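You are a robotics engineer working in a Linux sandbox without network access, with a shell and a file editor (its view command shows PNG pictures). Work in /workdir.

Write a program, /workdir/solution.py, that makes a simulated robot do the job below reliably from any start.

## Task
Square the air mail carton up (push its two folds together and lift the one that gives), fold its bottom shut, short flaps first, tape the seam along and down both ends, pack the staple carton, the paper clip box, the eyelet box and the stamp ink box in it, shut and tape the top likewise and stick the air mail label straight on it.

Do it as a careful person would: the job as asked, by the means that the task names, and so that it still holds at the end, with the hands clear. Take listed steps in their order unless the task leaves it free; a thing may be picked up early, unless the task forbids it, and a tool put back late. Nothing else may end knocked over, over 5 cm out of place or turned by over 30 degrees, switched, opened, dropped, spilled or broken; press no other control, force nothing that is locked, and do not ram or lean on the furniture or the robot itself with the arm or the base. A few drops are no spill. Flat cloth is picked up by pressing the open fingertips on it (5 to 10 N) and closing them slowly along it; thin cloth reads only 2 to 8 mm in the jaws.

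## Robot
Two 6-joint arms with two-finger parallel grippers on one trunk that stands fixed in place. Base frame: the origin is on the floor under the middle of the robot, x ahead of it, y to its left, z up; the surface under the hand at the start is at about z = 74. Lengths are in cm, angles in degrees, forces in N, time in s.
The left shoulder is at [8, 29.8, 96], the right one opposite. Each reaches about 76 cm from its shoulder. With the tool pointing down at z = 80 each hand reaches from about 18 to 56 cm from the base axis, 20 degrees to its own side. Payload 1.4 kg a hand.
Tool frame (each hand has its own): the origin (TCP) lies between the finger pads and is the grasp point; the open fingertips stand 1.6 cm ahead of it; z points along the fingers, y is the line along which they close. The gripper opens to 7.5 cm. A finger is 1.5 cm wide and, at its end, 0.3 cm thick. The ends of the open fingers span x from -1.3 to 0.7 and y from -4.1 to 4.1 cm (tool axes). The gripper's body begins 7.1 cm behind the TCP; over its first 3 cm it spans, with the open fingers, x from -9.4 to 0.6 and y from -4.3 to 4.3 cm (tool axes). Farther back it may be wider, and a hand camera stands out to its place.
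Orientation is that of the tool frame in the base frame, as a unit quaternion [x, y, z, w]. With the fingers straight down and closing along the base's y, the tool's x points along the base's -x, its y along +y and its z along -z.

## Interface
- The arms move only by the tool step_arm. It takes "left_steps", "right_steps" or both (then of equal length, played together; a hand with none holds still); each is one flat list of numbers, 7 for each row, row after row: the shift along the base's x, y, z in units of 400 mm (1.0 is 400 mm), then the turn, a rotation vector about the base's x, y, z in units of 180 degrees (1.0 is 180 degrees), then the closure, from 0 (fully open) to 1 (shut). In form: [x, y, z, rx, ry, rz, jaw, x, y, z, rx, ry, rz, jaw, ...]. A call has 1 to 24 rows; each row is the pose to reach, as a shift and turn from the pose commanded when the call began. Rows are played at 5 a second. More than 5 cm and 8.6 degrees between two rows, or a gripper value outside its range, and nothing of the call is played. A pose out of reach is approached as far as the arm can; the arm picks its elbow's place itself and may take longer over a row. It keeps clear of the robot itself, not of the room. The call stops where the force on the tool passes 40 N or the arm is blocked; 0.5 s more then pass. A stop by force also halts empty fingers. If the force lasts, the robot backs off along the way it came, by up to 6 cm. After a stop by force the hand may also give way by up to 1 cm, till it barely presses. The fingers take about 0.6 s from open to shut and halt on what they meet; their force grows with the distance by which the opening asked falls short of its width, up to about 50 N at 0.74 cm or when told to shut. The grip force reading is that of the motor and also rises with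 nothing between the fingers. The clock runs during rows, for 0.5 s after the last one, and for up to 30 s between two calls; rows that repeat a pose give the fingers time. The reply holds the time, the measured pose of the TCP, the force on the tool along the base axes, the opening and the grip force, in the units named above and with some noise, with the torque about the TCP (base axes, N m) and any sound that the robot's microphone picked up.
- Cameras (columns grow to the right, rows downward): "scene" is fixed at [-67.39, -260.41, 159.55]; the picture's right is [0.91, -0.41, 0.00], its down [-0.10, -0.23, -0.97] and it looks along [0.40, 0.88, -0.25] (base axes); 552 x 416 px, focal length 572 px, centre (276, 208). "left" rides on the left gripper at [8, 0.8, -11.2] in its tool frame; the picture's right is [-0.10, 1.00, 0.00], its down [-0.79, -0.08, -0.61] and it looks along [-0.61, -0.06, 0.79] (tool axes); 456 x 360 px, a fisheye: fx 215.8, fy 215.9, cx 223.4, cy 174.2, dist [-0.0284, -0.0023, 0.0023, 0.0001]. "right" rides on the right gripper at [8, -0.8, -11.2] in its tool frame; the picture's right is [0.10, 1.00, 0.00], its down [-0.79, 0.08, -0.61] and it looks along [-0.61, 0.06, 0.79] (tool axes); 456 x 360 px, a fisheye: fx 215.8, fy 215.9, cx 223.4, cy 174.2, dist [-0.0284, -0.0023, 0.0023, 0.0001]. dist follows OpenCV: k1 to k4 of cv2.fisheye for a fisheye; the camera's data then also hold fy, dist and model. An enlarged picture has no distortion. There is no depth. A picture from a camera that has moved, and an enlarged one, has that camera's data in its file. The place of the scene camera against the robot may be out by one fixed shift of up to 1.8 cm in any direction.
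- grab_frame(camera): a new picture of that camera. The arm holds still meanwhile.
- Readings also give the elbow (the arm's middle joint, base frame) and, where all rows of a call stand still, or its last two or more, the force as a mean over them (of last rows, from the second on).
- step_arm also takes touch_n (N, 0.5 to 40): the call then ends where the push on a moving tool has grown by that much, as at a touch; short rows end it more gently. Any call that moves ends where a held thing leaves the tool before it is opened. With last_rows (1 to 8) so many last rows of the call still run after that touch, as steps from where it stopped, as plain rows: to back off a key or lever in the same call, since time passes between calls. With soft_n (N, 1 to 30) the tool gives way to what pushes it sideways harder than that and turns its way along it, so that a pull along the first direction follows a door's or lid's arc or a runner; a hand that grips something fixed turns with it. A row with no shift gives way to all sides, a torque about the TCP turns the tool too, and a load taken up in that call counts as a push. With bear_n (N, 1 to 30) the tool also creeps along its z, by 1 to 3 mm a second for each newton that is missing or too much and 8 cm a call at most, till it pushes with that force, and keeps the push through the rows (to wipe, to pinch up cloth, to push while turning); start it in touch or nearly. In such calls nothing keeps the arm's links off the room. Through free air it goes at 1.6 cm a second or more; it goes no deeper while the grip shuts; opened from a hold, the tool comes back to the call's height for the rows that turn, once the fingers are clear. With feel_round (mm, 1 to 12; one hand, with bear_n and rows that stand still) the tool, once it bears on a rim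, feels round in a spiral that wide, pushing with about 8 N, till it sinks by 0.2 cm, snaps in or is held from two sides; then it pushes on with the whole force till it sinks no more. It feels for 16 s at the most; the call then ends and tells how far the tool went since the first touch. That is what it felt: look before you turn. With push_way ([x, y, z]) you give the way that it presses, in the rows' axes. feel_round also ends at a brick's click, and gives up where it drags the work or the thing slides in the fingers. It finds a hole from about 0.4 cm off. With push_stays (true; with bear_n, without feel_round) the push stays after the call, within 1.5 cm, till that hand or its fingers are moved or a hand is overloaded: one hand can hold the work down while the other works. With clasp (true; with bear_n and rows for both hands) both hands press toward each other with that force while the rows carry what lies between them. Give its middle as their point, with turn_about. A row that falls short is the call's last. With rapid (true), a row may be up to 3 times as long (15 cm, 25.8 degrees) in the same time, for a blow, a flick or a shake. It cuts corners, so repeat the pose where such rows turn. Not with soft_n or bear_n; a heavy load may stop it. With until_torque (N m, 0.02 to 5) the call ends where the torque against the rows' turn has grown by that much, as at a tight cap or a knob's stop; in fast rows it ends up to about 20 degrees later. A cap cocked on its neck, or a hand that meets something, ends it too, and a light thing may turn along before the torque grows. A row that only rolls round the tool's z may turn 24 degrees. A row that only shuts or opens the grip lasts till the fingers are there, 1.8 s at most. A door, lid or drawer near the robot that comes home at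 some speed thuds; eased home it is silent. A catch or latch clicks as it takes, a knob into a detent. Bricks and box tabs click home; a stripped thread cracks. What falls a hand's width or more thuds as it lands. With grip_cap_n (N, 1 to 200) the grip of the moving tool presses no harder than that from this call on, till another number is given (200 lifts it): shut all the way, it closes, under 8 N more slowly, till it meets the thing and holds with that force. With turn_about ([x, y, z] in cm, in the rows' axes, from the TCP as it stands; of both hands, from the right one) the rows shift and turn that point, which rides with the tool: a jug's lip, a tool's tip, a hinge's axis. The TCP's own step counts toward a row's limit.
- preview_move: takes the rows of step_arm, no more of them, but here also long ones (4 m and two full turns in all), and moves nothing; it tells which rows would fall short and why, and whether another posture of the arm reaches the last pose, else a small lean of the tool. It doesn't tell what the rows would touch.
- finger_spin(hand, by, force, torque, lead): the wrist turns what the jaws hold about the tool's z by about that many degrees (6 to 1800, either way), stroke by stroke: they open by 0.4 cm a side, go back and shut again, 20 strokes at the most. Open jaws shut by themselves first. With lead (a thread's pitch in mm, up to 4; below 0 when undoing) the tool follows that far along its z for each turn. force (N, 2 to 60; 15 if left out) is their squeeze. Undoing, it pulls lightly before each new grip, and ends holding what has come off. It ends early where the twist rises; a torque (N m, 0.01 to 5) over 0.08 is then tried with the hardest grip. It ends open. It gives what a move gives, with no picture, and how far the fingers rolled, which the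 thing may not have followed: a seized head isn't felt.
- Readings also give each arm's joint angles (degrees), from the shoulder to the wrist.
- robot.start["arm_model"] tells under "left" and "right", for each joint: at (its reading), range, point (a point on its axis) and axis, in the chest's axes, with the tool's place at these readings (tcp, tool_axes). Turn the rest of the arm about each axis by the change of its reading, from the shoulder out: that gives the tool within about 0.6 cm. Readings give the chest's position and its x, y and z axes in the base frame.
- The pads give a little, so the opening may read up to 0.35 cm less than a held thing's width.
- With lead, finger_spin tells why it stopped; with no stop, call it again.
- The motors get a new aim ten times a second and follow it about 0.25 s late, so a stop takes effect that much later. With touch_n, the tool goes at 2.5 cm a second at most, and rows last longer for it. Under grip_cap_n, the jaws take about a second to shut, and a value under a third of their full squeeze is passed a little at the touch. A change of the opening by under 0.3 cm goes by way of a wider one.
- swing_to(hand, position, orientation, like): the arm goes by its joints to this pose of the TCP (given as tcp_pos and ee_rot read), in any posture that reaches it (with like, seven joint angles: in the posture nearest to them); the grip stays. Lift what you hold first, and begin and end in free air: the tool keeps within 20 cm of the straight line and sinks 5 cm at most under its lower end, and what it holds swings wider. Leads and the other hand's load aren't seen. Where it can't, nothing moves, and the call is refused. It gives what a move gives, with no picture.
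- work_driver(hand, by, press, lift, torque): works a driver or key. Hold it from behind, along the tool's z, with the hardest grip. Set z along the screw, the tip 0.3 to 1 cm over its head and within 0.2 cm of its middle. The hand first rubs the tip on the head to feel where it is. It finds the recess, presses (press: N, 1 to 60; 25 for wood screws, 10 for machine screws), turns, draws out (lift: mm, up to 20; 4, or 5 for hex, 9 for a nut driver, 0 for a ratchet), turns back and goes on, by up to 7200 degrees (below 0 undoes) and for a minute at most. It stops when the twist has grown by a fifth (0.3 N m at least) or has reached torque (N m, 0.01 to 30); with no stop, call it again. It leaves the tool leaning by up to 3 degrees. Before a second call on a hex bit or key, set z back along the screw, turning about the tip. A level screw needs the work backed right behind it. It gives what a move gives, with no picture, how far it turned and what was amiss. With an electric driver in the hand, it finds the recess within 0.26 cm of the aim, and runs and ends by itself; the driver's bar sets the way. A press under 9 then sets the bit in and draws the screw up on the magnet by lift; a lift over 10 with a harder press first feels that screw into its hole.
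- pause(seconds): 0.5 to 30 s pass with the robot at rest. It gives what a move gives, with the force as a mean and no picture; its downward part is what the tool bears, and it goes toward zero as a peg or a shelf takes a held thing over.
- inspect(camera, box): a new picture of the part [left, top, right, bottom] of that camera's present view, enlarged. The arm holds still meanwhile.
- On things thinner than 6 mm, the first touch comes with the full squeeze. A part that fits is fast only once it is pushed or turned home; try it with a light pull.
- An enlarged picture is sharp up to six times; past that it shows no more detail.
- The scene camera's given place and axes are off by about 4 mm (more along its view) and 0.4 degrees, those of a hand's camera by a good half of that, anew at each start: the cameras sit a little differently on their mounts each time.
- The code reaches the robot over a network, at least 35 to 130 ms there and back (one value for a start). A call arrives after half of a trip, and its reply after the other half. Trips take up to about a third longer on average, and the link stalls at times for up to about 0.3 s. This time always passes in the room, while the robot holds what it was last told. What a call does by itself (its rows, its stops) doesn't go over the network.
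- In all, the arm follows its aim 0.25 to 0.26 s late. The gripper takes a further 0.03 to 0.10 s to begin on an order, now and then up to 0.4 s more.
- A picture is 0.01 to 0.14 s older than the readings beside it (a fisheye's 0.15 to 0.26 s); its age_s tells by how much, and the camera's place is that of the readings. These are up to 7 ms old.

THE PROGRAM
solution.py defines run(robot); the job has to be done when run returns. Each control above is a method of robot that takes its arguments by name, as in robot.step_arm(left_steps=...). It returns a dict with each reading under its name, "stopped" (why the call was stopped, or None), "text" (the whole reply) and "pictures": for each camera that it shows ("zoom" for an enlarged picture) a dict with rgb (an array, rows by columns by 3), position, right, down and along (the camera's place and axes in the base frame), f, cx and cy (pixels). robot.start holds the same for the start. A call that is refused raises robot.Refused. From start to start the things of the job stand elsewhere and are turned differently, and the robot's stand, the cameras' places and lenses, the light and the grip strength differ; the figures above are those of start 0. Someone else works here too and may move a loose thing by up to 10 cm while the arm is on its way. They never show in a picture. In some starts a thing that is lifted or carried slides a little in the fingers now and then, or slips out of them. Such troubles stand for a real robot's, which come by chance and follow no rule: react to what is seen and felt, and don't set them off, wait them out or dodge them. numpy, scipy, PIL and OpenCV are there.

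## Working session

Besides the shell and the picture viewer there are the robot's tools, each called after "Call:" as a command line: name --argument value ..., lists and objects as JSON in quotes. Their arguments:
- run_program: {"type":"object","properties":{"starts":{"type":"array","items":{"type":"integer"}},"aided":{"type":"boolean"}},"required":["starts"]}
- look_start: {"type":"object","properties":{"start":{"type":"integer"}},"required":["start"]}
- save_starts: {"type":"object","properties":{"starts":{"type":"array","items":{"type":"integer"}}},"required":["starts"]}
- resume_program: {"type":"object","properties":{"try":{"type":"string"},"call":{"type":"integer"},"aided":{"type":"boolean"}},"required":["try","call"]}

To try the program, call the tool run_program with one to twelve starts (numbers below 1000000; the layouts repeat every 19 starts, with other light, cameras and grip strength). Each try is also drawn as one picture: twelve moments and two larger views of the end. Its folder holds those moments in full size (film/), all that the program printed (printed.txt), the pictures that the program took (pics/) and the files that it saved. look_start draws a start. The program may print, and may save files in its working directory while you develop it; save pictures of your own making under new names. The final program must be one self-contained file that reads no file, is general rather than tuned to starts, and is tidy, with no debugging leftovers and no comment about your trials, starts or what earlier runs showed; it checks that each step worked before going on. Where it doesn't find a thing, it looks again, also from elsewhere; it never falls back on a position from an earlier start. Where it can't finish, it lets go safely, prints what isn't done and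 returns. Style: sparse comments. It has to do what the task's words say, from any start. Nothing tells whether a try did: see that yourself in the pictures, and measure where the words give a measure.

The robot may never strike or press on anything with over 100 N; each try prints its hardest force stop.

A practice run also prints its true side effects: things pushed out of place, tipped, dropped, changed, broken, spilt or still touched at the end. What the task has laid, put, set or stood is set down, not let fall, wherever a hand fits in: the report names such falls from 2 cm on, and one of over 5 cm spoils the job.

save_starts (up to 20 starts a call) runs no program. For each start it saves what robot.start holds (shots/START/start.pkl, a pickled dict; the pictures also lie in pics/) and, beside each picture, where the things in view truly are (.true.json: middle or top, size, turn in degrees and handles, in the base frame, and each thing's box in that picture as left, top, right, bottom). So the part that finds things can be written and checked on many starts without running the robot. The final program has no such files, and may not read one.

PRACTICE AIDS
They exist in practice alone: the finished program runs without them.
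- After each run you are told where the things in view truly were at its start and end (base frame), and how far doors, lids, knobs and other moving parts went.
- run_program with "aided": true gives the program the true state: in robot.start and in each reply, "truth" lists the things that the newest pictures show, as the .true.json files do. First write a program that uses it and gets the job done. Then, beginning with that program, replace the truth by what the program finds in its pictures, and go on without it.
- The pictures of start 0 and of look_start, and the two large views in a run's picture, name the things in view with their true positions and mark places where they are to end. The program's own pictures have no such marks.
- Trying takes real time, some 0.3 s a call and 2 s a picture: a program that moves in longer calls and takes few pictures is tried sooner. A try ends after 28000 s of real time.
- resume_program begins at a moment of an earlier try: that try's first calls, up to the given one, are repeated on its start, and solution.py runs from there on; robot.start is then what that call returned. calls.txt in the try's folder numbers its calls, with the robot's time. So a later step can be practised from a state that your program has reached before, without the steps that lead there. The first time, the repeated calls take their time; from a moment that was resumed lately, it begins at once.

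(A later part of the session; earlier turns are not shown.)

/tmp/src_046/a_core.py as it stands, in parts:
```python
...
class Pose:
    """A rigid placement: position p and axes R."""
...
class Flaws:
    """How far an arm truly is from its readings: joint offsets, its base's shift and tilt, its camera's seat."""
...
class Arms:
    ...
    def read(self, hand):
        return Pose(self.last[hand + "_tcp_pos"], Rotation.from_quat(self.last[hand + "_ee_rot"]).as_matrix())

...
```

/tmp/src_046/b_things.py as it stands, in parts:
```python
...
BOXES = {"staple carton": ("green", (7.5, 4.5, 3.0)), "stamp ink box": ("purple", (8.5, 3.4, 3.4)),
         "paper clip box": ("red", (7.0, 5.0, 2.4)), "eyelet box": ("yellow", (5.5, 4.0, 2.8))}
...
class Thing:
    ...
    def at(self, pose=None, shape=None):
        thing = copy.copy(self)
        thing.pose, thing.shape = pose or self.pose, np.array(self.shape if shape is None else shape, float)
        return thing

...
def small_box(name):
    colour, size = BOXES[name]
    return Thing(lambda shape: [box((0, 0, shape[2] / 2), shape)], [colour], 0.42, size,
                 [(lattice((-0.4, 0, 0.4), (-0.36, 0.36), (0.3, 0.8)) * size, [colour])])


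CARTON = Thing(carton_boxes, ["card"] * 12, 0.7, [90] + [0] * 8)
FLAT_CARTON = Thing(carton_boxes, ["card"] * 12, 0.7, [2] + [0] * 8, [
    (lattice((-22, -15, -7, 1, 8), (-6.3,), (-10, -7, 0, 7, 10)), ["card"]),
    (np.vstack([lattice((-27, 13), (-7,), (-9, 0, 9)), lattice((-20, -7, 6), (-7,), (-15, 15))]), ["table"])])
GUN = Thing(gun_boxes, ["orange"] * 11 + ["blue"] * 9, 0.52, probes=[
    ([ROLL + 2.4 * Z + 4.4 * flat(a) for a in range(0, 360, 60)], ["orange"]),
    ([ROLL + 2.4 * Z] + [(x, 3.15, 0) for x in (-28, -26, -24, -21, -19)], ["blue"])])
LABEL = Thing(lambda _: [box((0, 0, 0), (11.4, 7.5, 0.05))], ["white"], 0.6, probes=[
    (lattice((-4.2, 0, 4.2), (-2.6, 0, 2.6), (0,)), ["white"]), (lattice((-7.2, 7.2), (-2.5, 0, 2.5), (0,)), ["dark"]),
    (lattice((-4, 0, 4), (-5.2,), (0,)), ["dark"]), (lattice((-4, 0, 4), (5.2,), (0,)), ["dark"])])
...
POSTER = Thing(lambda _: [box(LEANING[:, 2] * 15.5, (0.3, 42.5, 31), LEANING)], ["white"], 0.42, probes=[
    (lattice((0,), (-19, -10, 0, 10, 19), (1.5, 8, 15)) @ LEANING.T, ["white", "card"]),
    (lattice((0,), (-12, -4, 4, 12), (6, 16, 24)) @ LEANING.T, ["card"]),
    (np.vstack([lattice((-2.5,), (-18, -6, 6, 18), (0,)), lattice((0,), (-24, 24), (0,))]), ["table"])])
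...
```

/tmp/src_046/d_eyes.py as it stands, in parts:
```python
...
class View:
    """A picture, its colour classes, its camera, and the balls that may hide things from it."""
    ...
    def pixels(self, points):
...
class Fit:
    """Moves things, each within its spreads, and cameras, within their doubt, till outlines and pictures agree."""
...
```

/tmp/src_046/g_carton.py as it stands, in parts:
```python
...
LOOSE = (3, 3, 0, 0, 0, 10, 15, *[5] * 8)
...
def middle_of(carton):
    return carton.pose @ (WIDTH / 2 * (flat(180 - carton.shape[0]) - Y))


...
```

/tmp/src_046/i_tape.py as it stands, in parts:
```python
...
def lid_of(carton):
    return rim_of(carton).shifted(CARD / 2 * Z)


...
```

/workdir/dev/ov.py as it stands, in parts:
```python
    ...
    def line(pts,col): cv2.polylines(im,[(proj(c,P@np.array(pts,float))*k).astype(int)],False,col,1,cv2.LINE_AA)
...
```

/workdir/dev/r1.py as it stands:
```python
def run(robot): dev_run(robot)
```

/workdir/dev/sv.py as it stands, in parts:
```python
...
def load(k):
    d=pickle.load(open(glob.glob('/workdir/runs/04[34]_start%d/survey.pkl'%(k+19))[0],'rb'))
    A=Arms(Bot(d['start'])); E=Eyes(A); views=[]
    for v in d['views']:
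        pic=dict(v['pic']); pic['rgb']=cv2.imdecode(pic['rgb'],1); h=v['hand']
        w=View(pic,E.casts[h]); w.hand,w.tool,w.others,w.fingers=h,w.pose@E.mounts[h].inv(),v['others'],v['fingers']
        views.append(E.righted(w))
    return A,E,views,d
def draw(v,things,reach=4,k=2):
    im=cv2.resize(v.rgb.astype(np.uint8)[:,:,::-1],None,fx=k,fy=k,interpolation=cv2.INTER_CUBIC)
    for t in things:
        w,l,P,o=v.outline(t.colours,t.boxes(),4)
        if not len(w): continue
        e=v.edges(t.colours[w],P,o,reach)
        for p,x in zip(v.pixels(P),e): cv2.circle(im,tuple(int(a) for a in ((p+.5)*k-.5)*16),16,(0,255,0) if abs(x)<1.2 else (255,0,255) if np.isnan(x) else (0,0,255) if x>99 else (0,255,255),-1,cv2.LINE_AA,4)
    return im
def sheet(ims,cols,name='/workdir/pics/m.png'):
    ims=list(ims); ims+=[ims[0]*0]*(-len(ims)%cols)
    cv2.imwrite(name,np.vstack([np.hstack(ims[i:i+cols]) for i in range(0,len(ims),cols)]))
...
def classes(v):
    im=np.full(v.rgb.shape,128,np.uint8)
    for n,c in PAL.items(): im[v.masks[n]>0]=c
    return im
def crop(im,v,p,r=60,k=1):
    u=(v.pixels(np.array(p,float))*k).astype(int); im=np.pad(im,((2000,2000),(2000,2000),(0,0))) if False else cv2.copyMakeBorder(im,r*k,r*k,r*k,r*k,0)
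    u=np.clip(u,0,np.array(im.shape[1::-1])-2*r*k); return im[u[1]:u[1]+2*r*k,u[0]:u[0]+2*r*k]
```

View /workdir/pics/m.png

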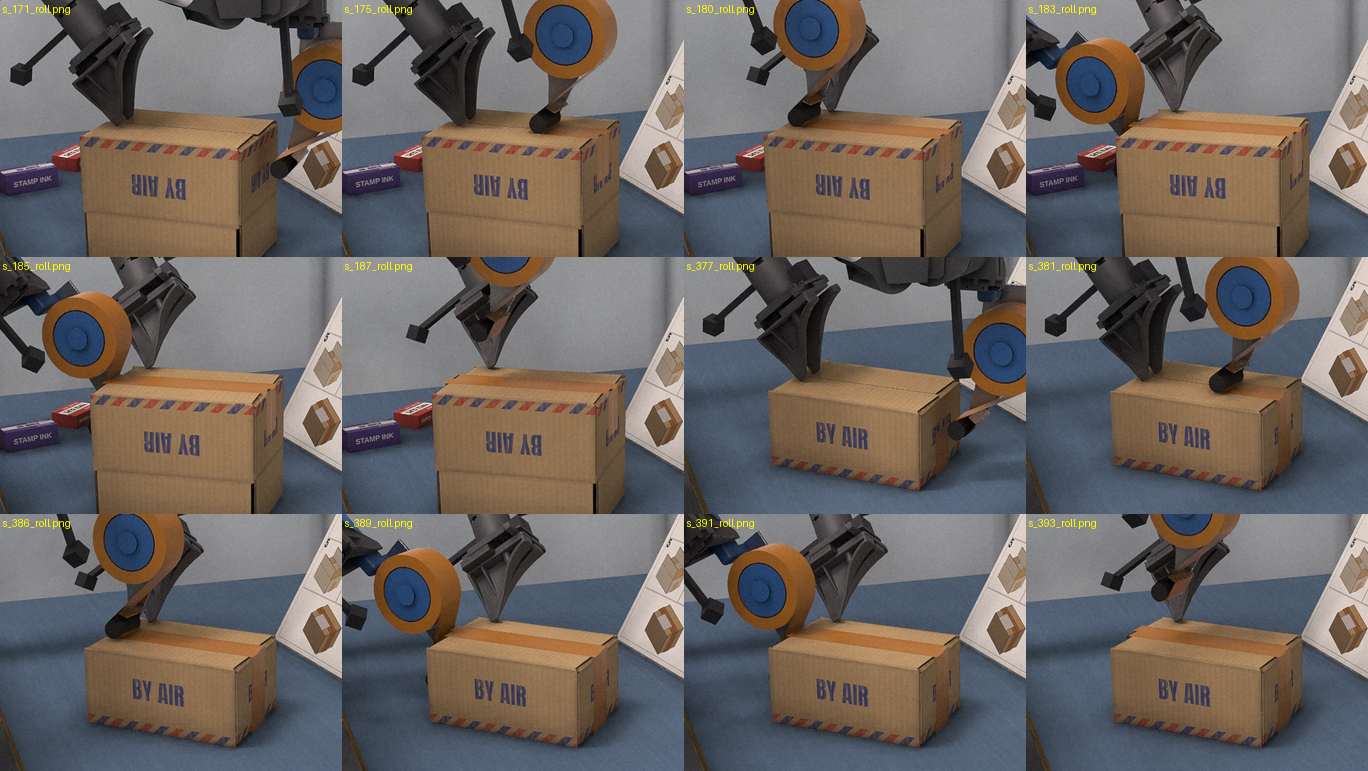

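```bash
cd /workdir && cat >> dev/sv.py <<'E'
def _unpack(o):
    if isinstance(o,tuple) and o and isinstance(o[0],str):
        if o[0]=="__pose__": return Pose(o[1],o[2])
        if o[0]=="__flaws__": return Flaws(o[1],o[2])
        if o[0]=="__thing__": return (FLAT_CARTON if o[3]=="carton" and o[2][0]<20 else {"carton":CARTON,"gun":GUN,"label":LABEL,"poster":POSTER,**{n:small_box(n) for n in BOXES}}[o[3]]).at(_unpack(o[1]),o[2])
    if isinstance(o,dict): return {k:_unpack(v) for k,v in o.items()}
    if isinstance(o,(list,tuple)): return type(o)(_unpack(v) for v in o)
    return o
def wfiles(run,pat='*'): return sorted(glob.glob('/workdir/runs/%s/w_%s.pkl'%(run,pat)))
def wload(f):
    d=_unpack(pickle.load(open(f,'rb'))); v=View(dict(d['lens'],rgb=cv2.imdecode(d['lens']['rgb'],1)),d['cast'],d['balls']); v.pose=d['pose']; v.hand=d['hand']; v.d=d; v.name=f.split('/')[-1][2:-4]; v.run=f.split('/')[-2]
    return v
def show(v,k=1,txt=None):
    im=cv2.resize(v.rgb[:,:,::-1],None,fx=k,fy=k,interpolation=cv2.INTER_CUBIC); cv2.putText(im,txt or v.run[4:]+' '+v.name,(2,12),0,.42,(0,255,255),1); return im
E
cat > /tmp/v.py <<'E'
exec(open('/workdir/dev/sv.py').read())
ims=[]
for s in (38,39,42,54):
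    r='046_start%d'%s; c=wfiles(r,'*check_flaps_l'); h=wfiles(r,'*herd_l')
    for f in (c[2],c[5],h[-1]): ims.append(show(wload(f)))
sheet(ims,3)
E
python3 /tmp/v.py
```

```text
(no output)
```

View /workdir/pics/m.png

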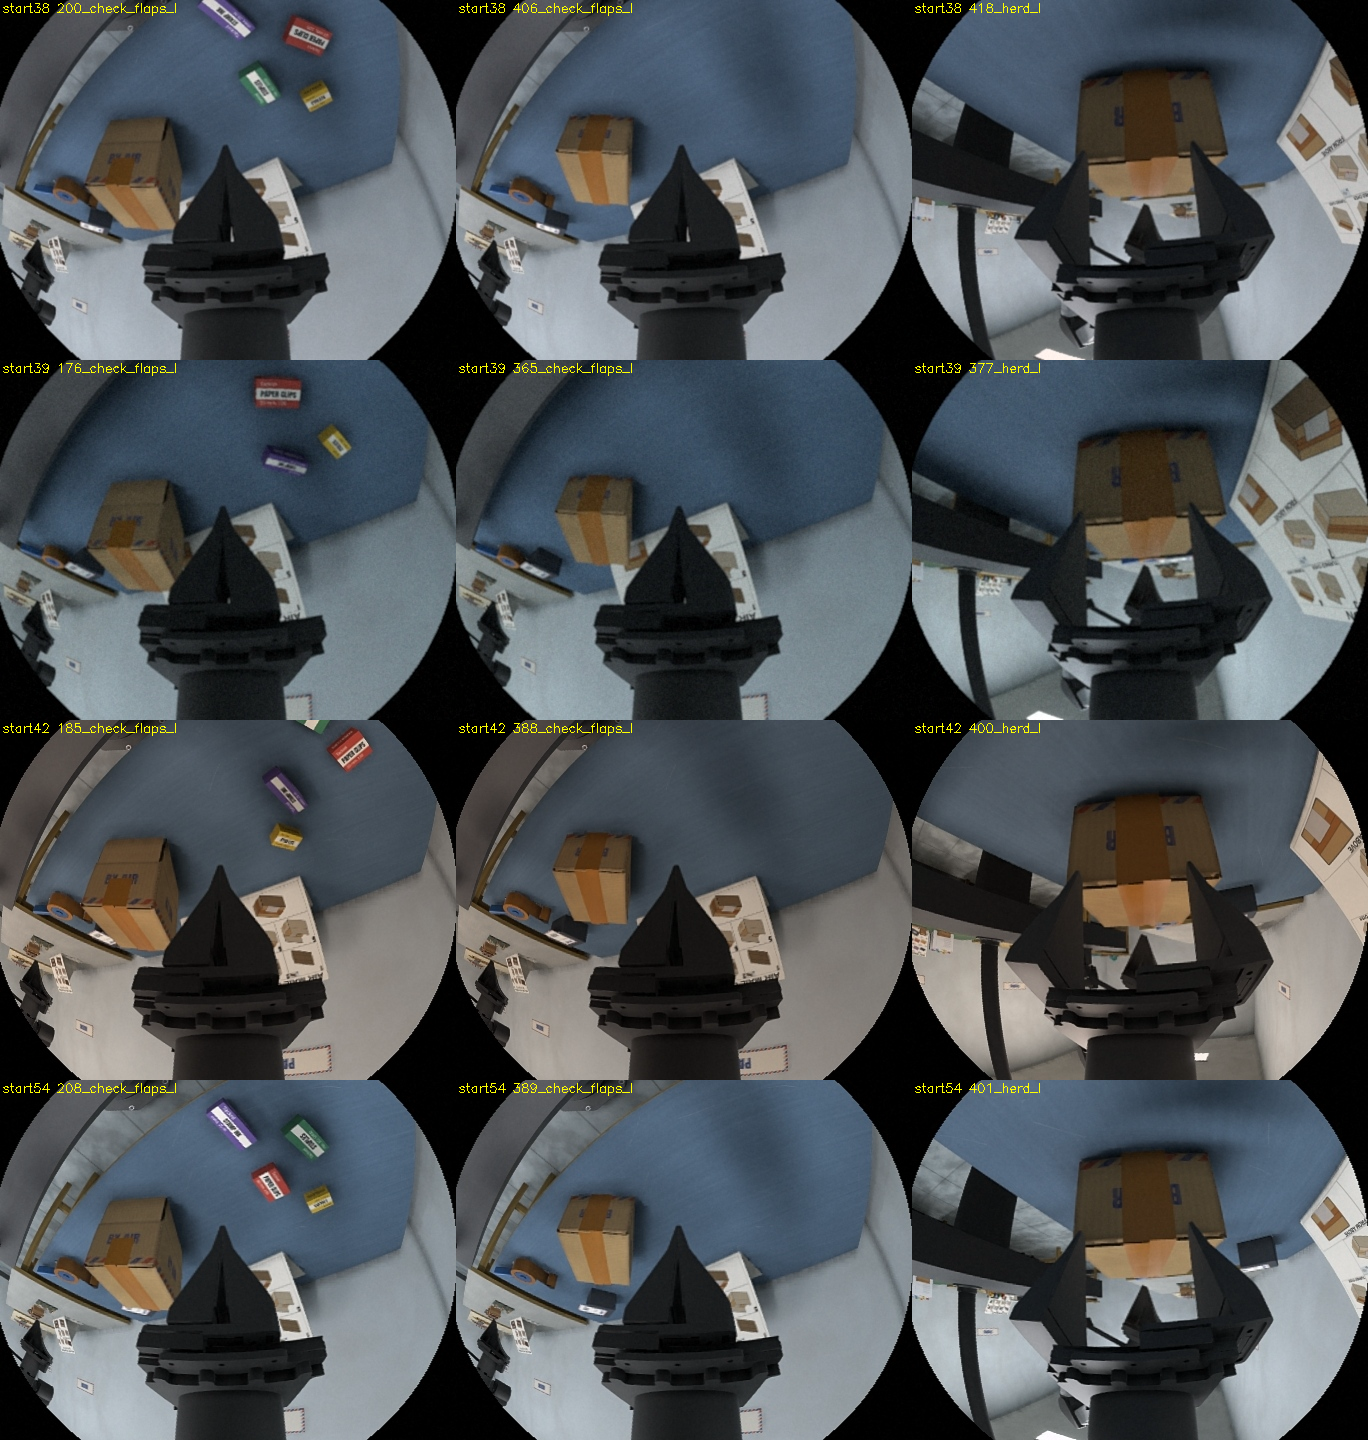

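```bash
cd /workdir && cat > /tmp/v.py <<'E'
exec(open('/workdir/dev/sv.py').read())
def unwrap(v,P,us,vs,k=24):
    pts=P@np.array([[(u,w,0) for u in np.arange(us[0],us[1],1/k)] for w in np.arange(vs[0],vs[1],1/k)])
    return (v.read(v.rgb,v.pixels(pts))*255).clip(0,255).astype(np.uint8)[:,:,::-1]
ims=[]
for s in (38,39,42,54):
    r='046_start%d'%s; h=wfiles(r,'*herd_l')
    for f in (h[2],h[-2],h[-1]):
        v=wload(f); c=v.d['things']['carton']; c=Fit([c],[LOOSE],[v]).thing; L=lid_of(c)
        P=L@Pose((10.9,0,0),np.column_stack([Y,-Z,X]))
        im=unwrap(v,P,(-8,8),(-2,11.5),20).astype(float); im=(im*170/np.percentile(im,90)).clip(0,255).astype(np.uint8)
        for d in range(0,11): cv2.line(im,(0,40+20*d),(8,40+20*d),(255,255,255))
        cv2.putText(im,v.run[4:]+' '+v.name,(2,12),0,.42,(0,255,255),1); ims.append(im)
sheet([ims[i] for i in np.arange(12).reshape(4,3).T.ravel()],4)
E
python3 /tmp/v.py
```

```text
(no output)
```

View /workdir/pics/m.png

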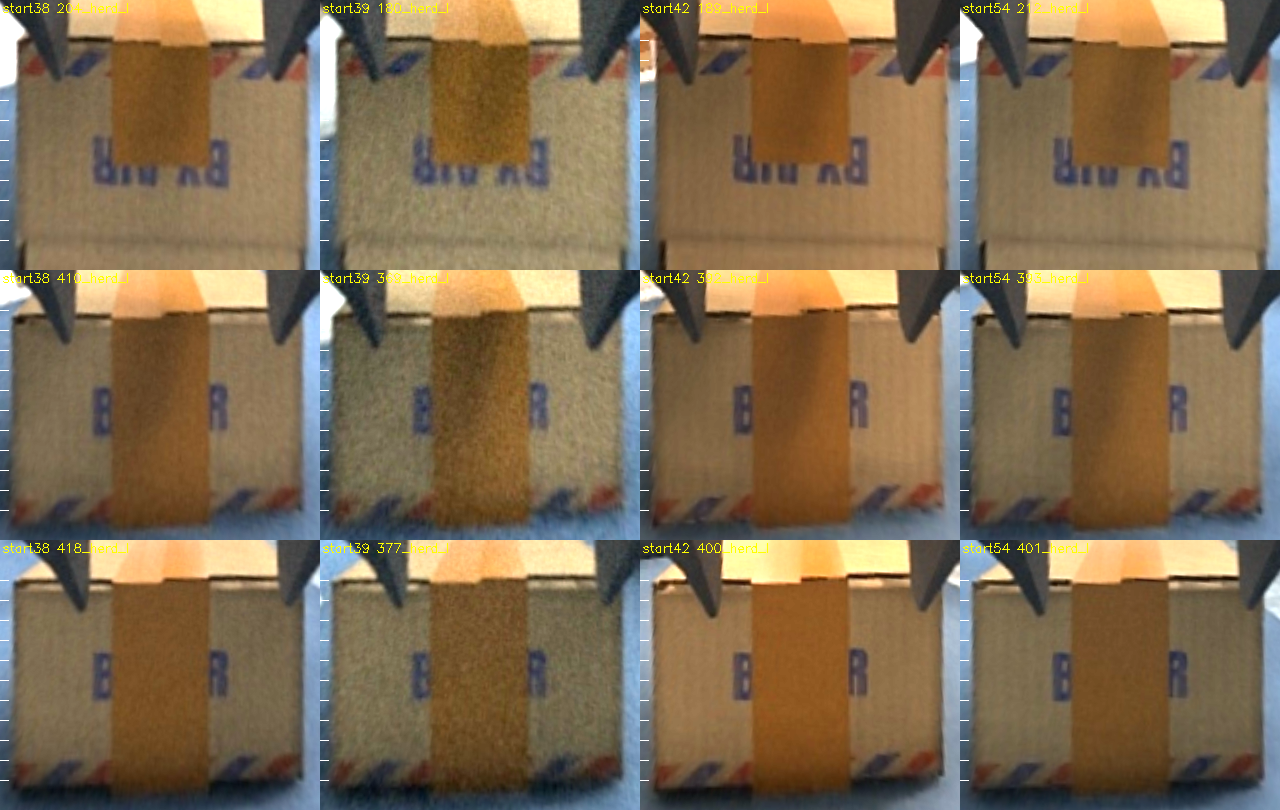

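```bash
cd /workdir
tail -12 runs/046_start47/log.txt | cut -c1-200; sed -n '/INSIDE paper/,$p' runs/046_start44/log.txt | head -8 | cut -c1-200
cat > /tmp/v.py <<'E'
exec(open('/workdir/dev/sv.py').read())
ims=[]
for s,i in ((38,4),(42,1),(54,4)):
    r='046_start%d'%s
    for h in 'lr':
        v=wload(wfiles(r,'*check_flaps_'+h)[i]); c=v.d['things']['carton']; c=Fit([c],[(1,1,0,0,0,3)],[v]).thing
        p=middle_of(c); ims.append(crop(draw(v,[c],5,2),v,p,75,2)); ims.append(crop(cv2.resize(classes(v),None,fx=2,fy=2,interpolation=0),v,p,75,2))
sheet(ims,4)
E
python3 /tmp/v.py
```

```text
[245] SEE gun (48.1 -36.4 76.9) hd 45 seek2 0.60/108 ERR(-0.3 -0.1 0.0)(-0.0 0.0 0.2)
[246] ~check_flaps:14 | l (29.6 31.6 99.6) e(0.0 -0.1 0.0) F(1 1 1) w0.0 | r (29.5 -31.7 99.3) e(-0.1 -0.0 -0.3) F(0 -0 -1) w0.0  bb=90 fb=90 lb=91 lw=87 rb=93
[248] SEE carton (44.1 1.3 86.1) hd 147  0.90/143 shape(89 89 93 89 93 -2 0 2 2) ERR(-0.1 -0.0 0.0)(-0.1 0.1 -0.6)(2 -1 3 -2 1 -2 0 0 2)
[248] SEE carton (44.1 1.2 86.1) hd 147  0.90/143 shape(89 89 93 88 93 -2 0 1 3) ERR(-0.0 -0.1 0.0)(-0.1 0.1 -0.6)(2 -2 3 -2 1 -2 0 -0 3)
FLAPS (0, 2) (89 88)
CHECKPOINT 6 call 249 t=453 cpu=16
==== 6 stand the carton on its bottom
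[250] ~herd:11 | l (31.6 9.4 92.7) e(0.0 0.1 -0.0) F(1 -0 0) w7.5 | r (56.1 -7.0 93.0) e(-0.3 -0.2 0.1) F(2 -0 1) w0.0  bb=90 fb=90 lb=91 lw=87 rb=93
[252] SEE carton (43.9 -0.8 86.1) hd 139  0.73/131 shape(96 92 93 88 93 -1 -2 4 8) ERR(-0.2 -2.1 0.0)(-0.1 0.0 -8.7)(9 2 3 -3 1 -0 -2 3 8)
[253] ~herd:11 | l (32.0 9.6 92.4) e(-0.0 -0.0 -0.3) F(1 -1 1) w7.5 | r (54.5 -10.1 92.8) e(0.1 -0.2 -0.1) F(-2 0 -1) w0.0  bb=90 fb=90 lb=91 lw=87 rb=93
[255] SEE carton (44.8 1.8 86.1) hd 149  0.70/147 shape(85 87 93 86 93 1 -3 5 -3) ERR(0.7 0.5 0.0)(-0.1 -0.0 1.3)(-2 -3 3 -4 1 1 -3 4 -3)
FAILED Failed('no free way for the hands')
INSIDE paper clip box True ('(-6.5 2.0 1.4)', 89.0, 0) (-6.0, 1.9)
[260] ~take_box:5 | l (28.2 35.2 82.0) e(-0.3 -0.0 -0.1) F(-0 0 1) w6.8  bb=90 fb=90 lb=90 lw=87
[261] SEE eyelet box (28.6 34.6 74.0) hd 102  0.88/42 ERR(-0.1 0.1 -0.0)(-0.0 -0.0 -0.1)
   [262] left hand out of reach, approached as far as the arm can: row 11 (row 11: the arm would meet the robot's body; short by 0.3 cm and 8.0 degrees)
[262] take_up:4 | l (29.4 35.0 80.1) e(0.0 0.0 0.0) F(2 0 1) w6.8  bb=90 fb=90 lb=90 lw=87
[263] let_go:3 | l (29.4 35.0 80.1) e(0.0 0.0 -0.0) F(1 -0 -0) w6.8  bb=90 fb=90 lb=90 lw=87
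[264] let_go:4 | l (29.4 35.0 80.1) e(-0.0 0.0 -0.0) F(1 -0 0) w6.8  bb=90 fb=90 lb=90 lw=87
   [265] left hand out of reach, approached as far as the arm can: row 1 (row 1: the arm would meet the robot's body; short by 0.2 cm and 8.0 degrees)
```

View /workdir/pics/m.png

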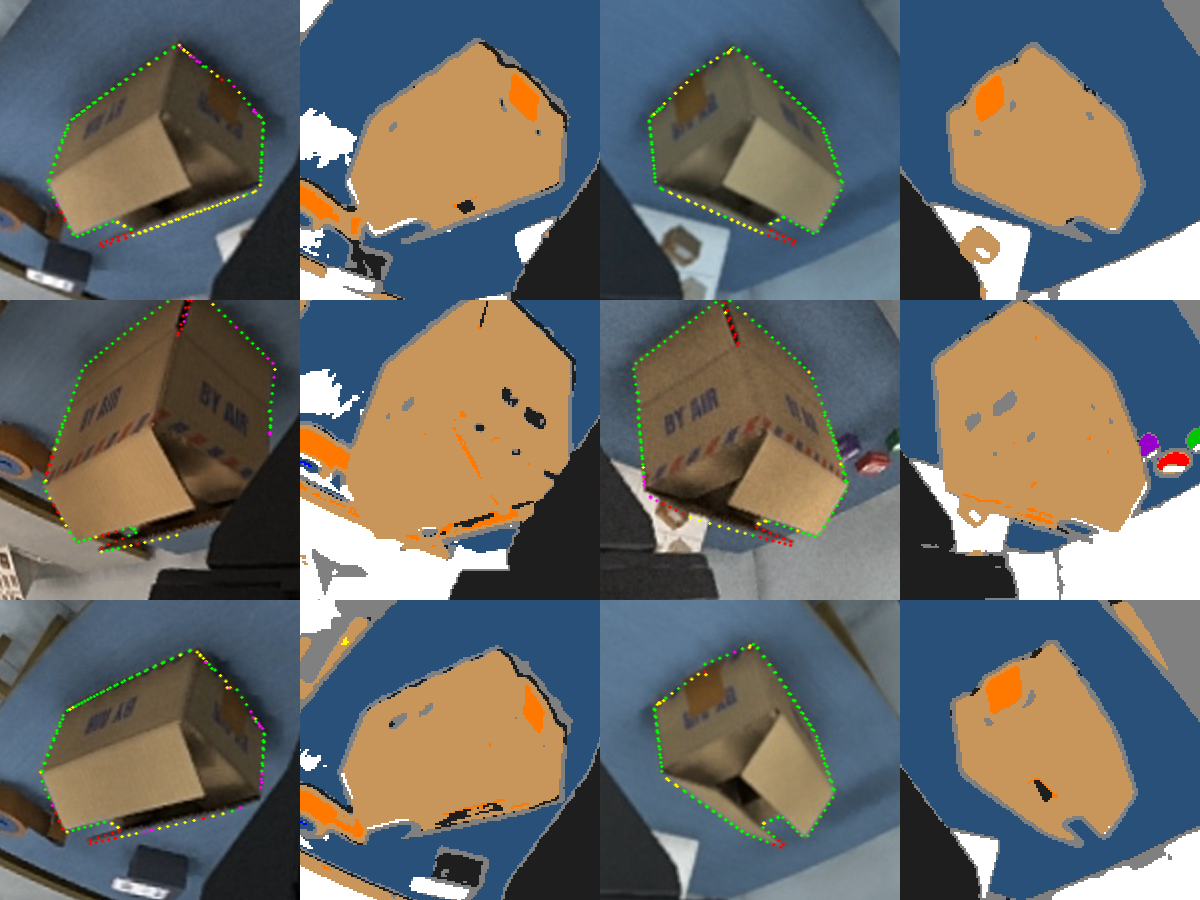

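```bash
cd /workdir && wc -l src/*.py
```

```text
   315 src/a_core.py
    99 src/b_things.py
   169 src/c_room.py
   272 src/d_eyes.py
   113 src/e_bench.py
   241 src/f_carry.py
   226 src/g_carton.py
   105 src/h_fold.py
   119 src/i_tape.py
    55 src/j_pack.py
    99 src/k_label.py
     8 src/y_run.py
   265 src/z_dev.py
  2086 total
```

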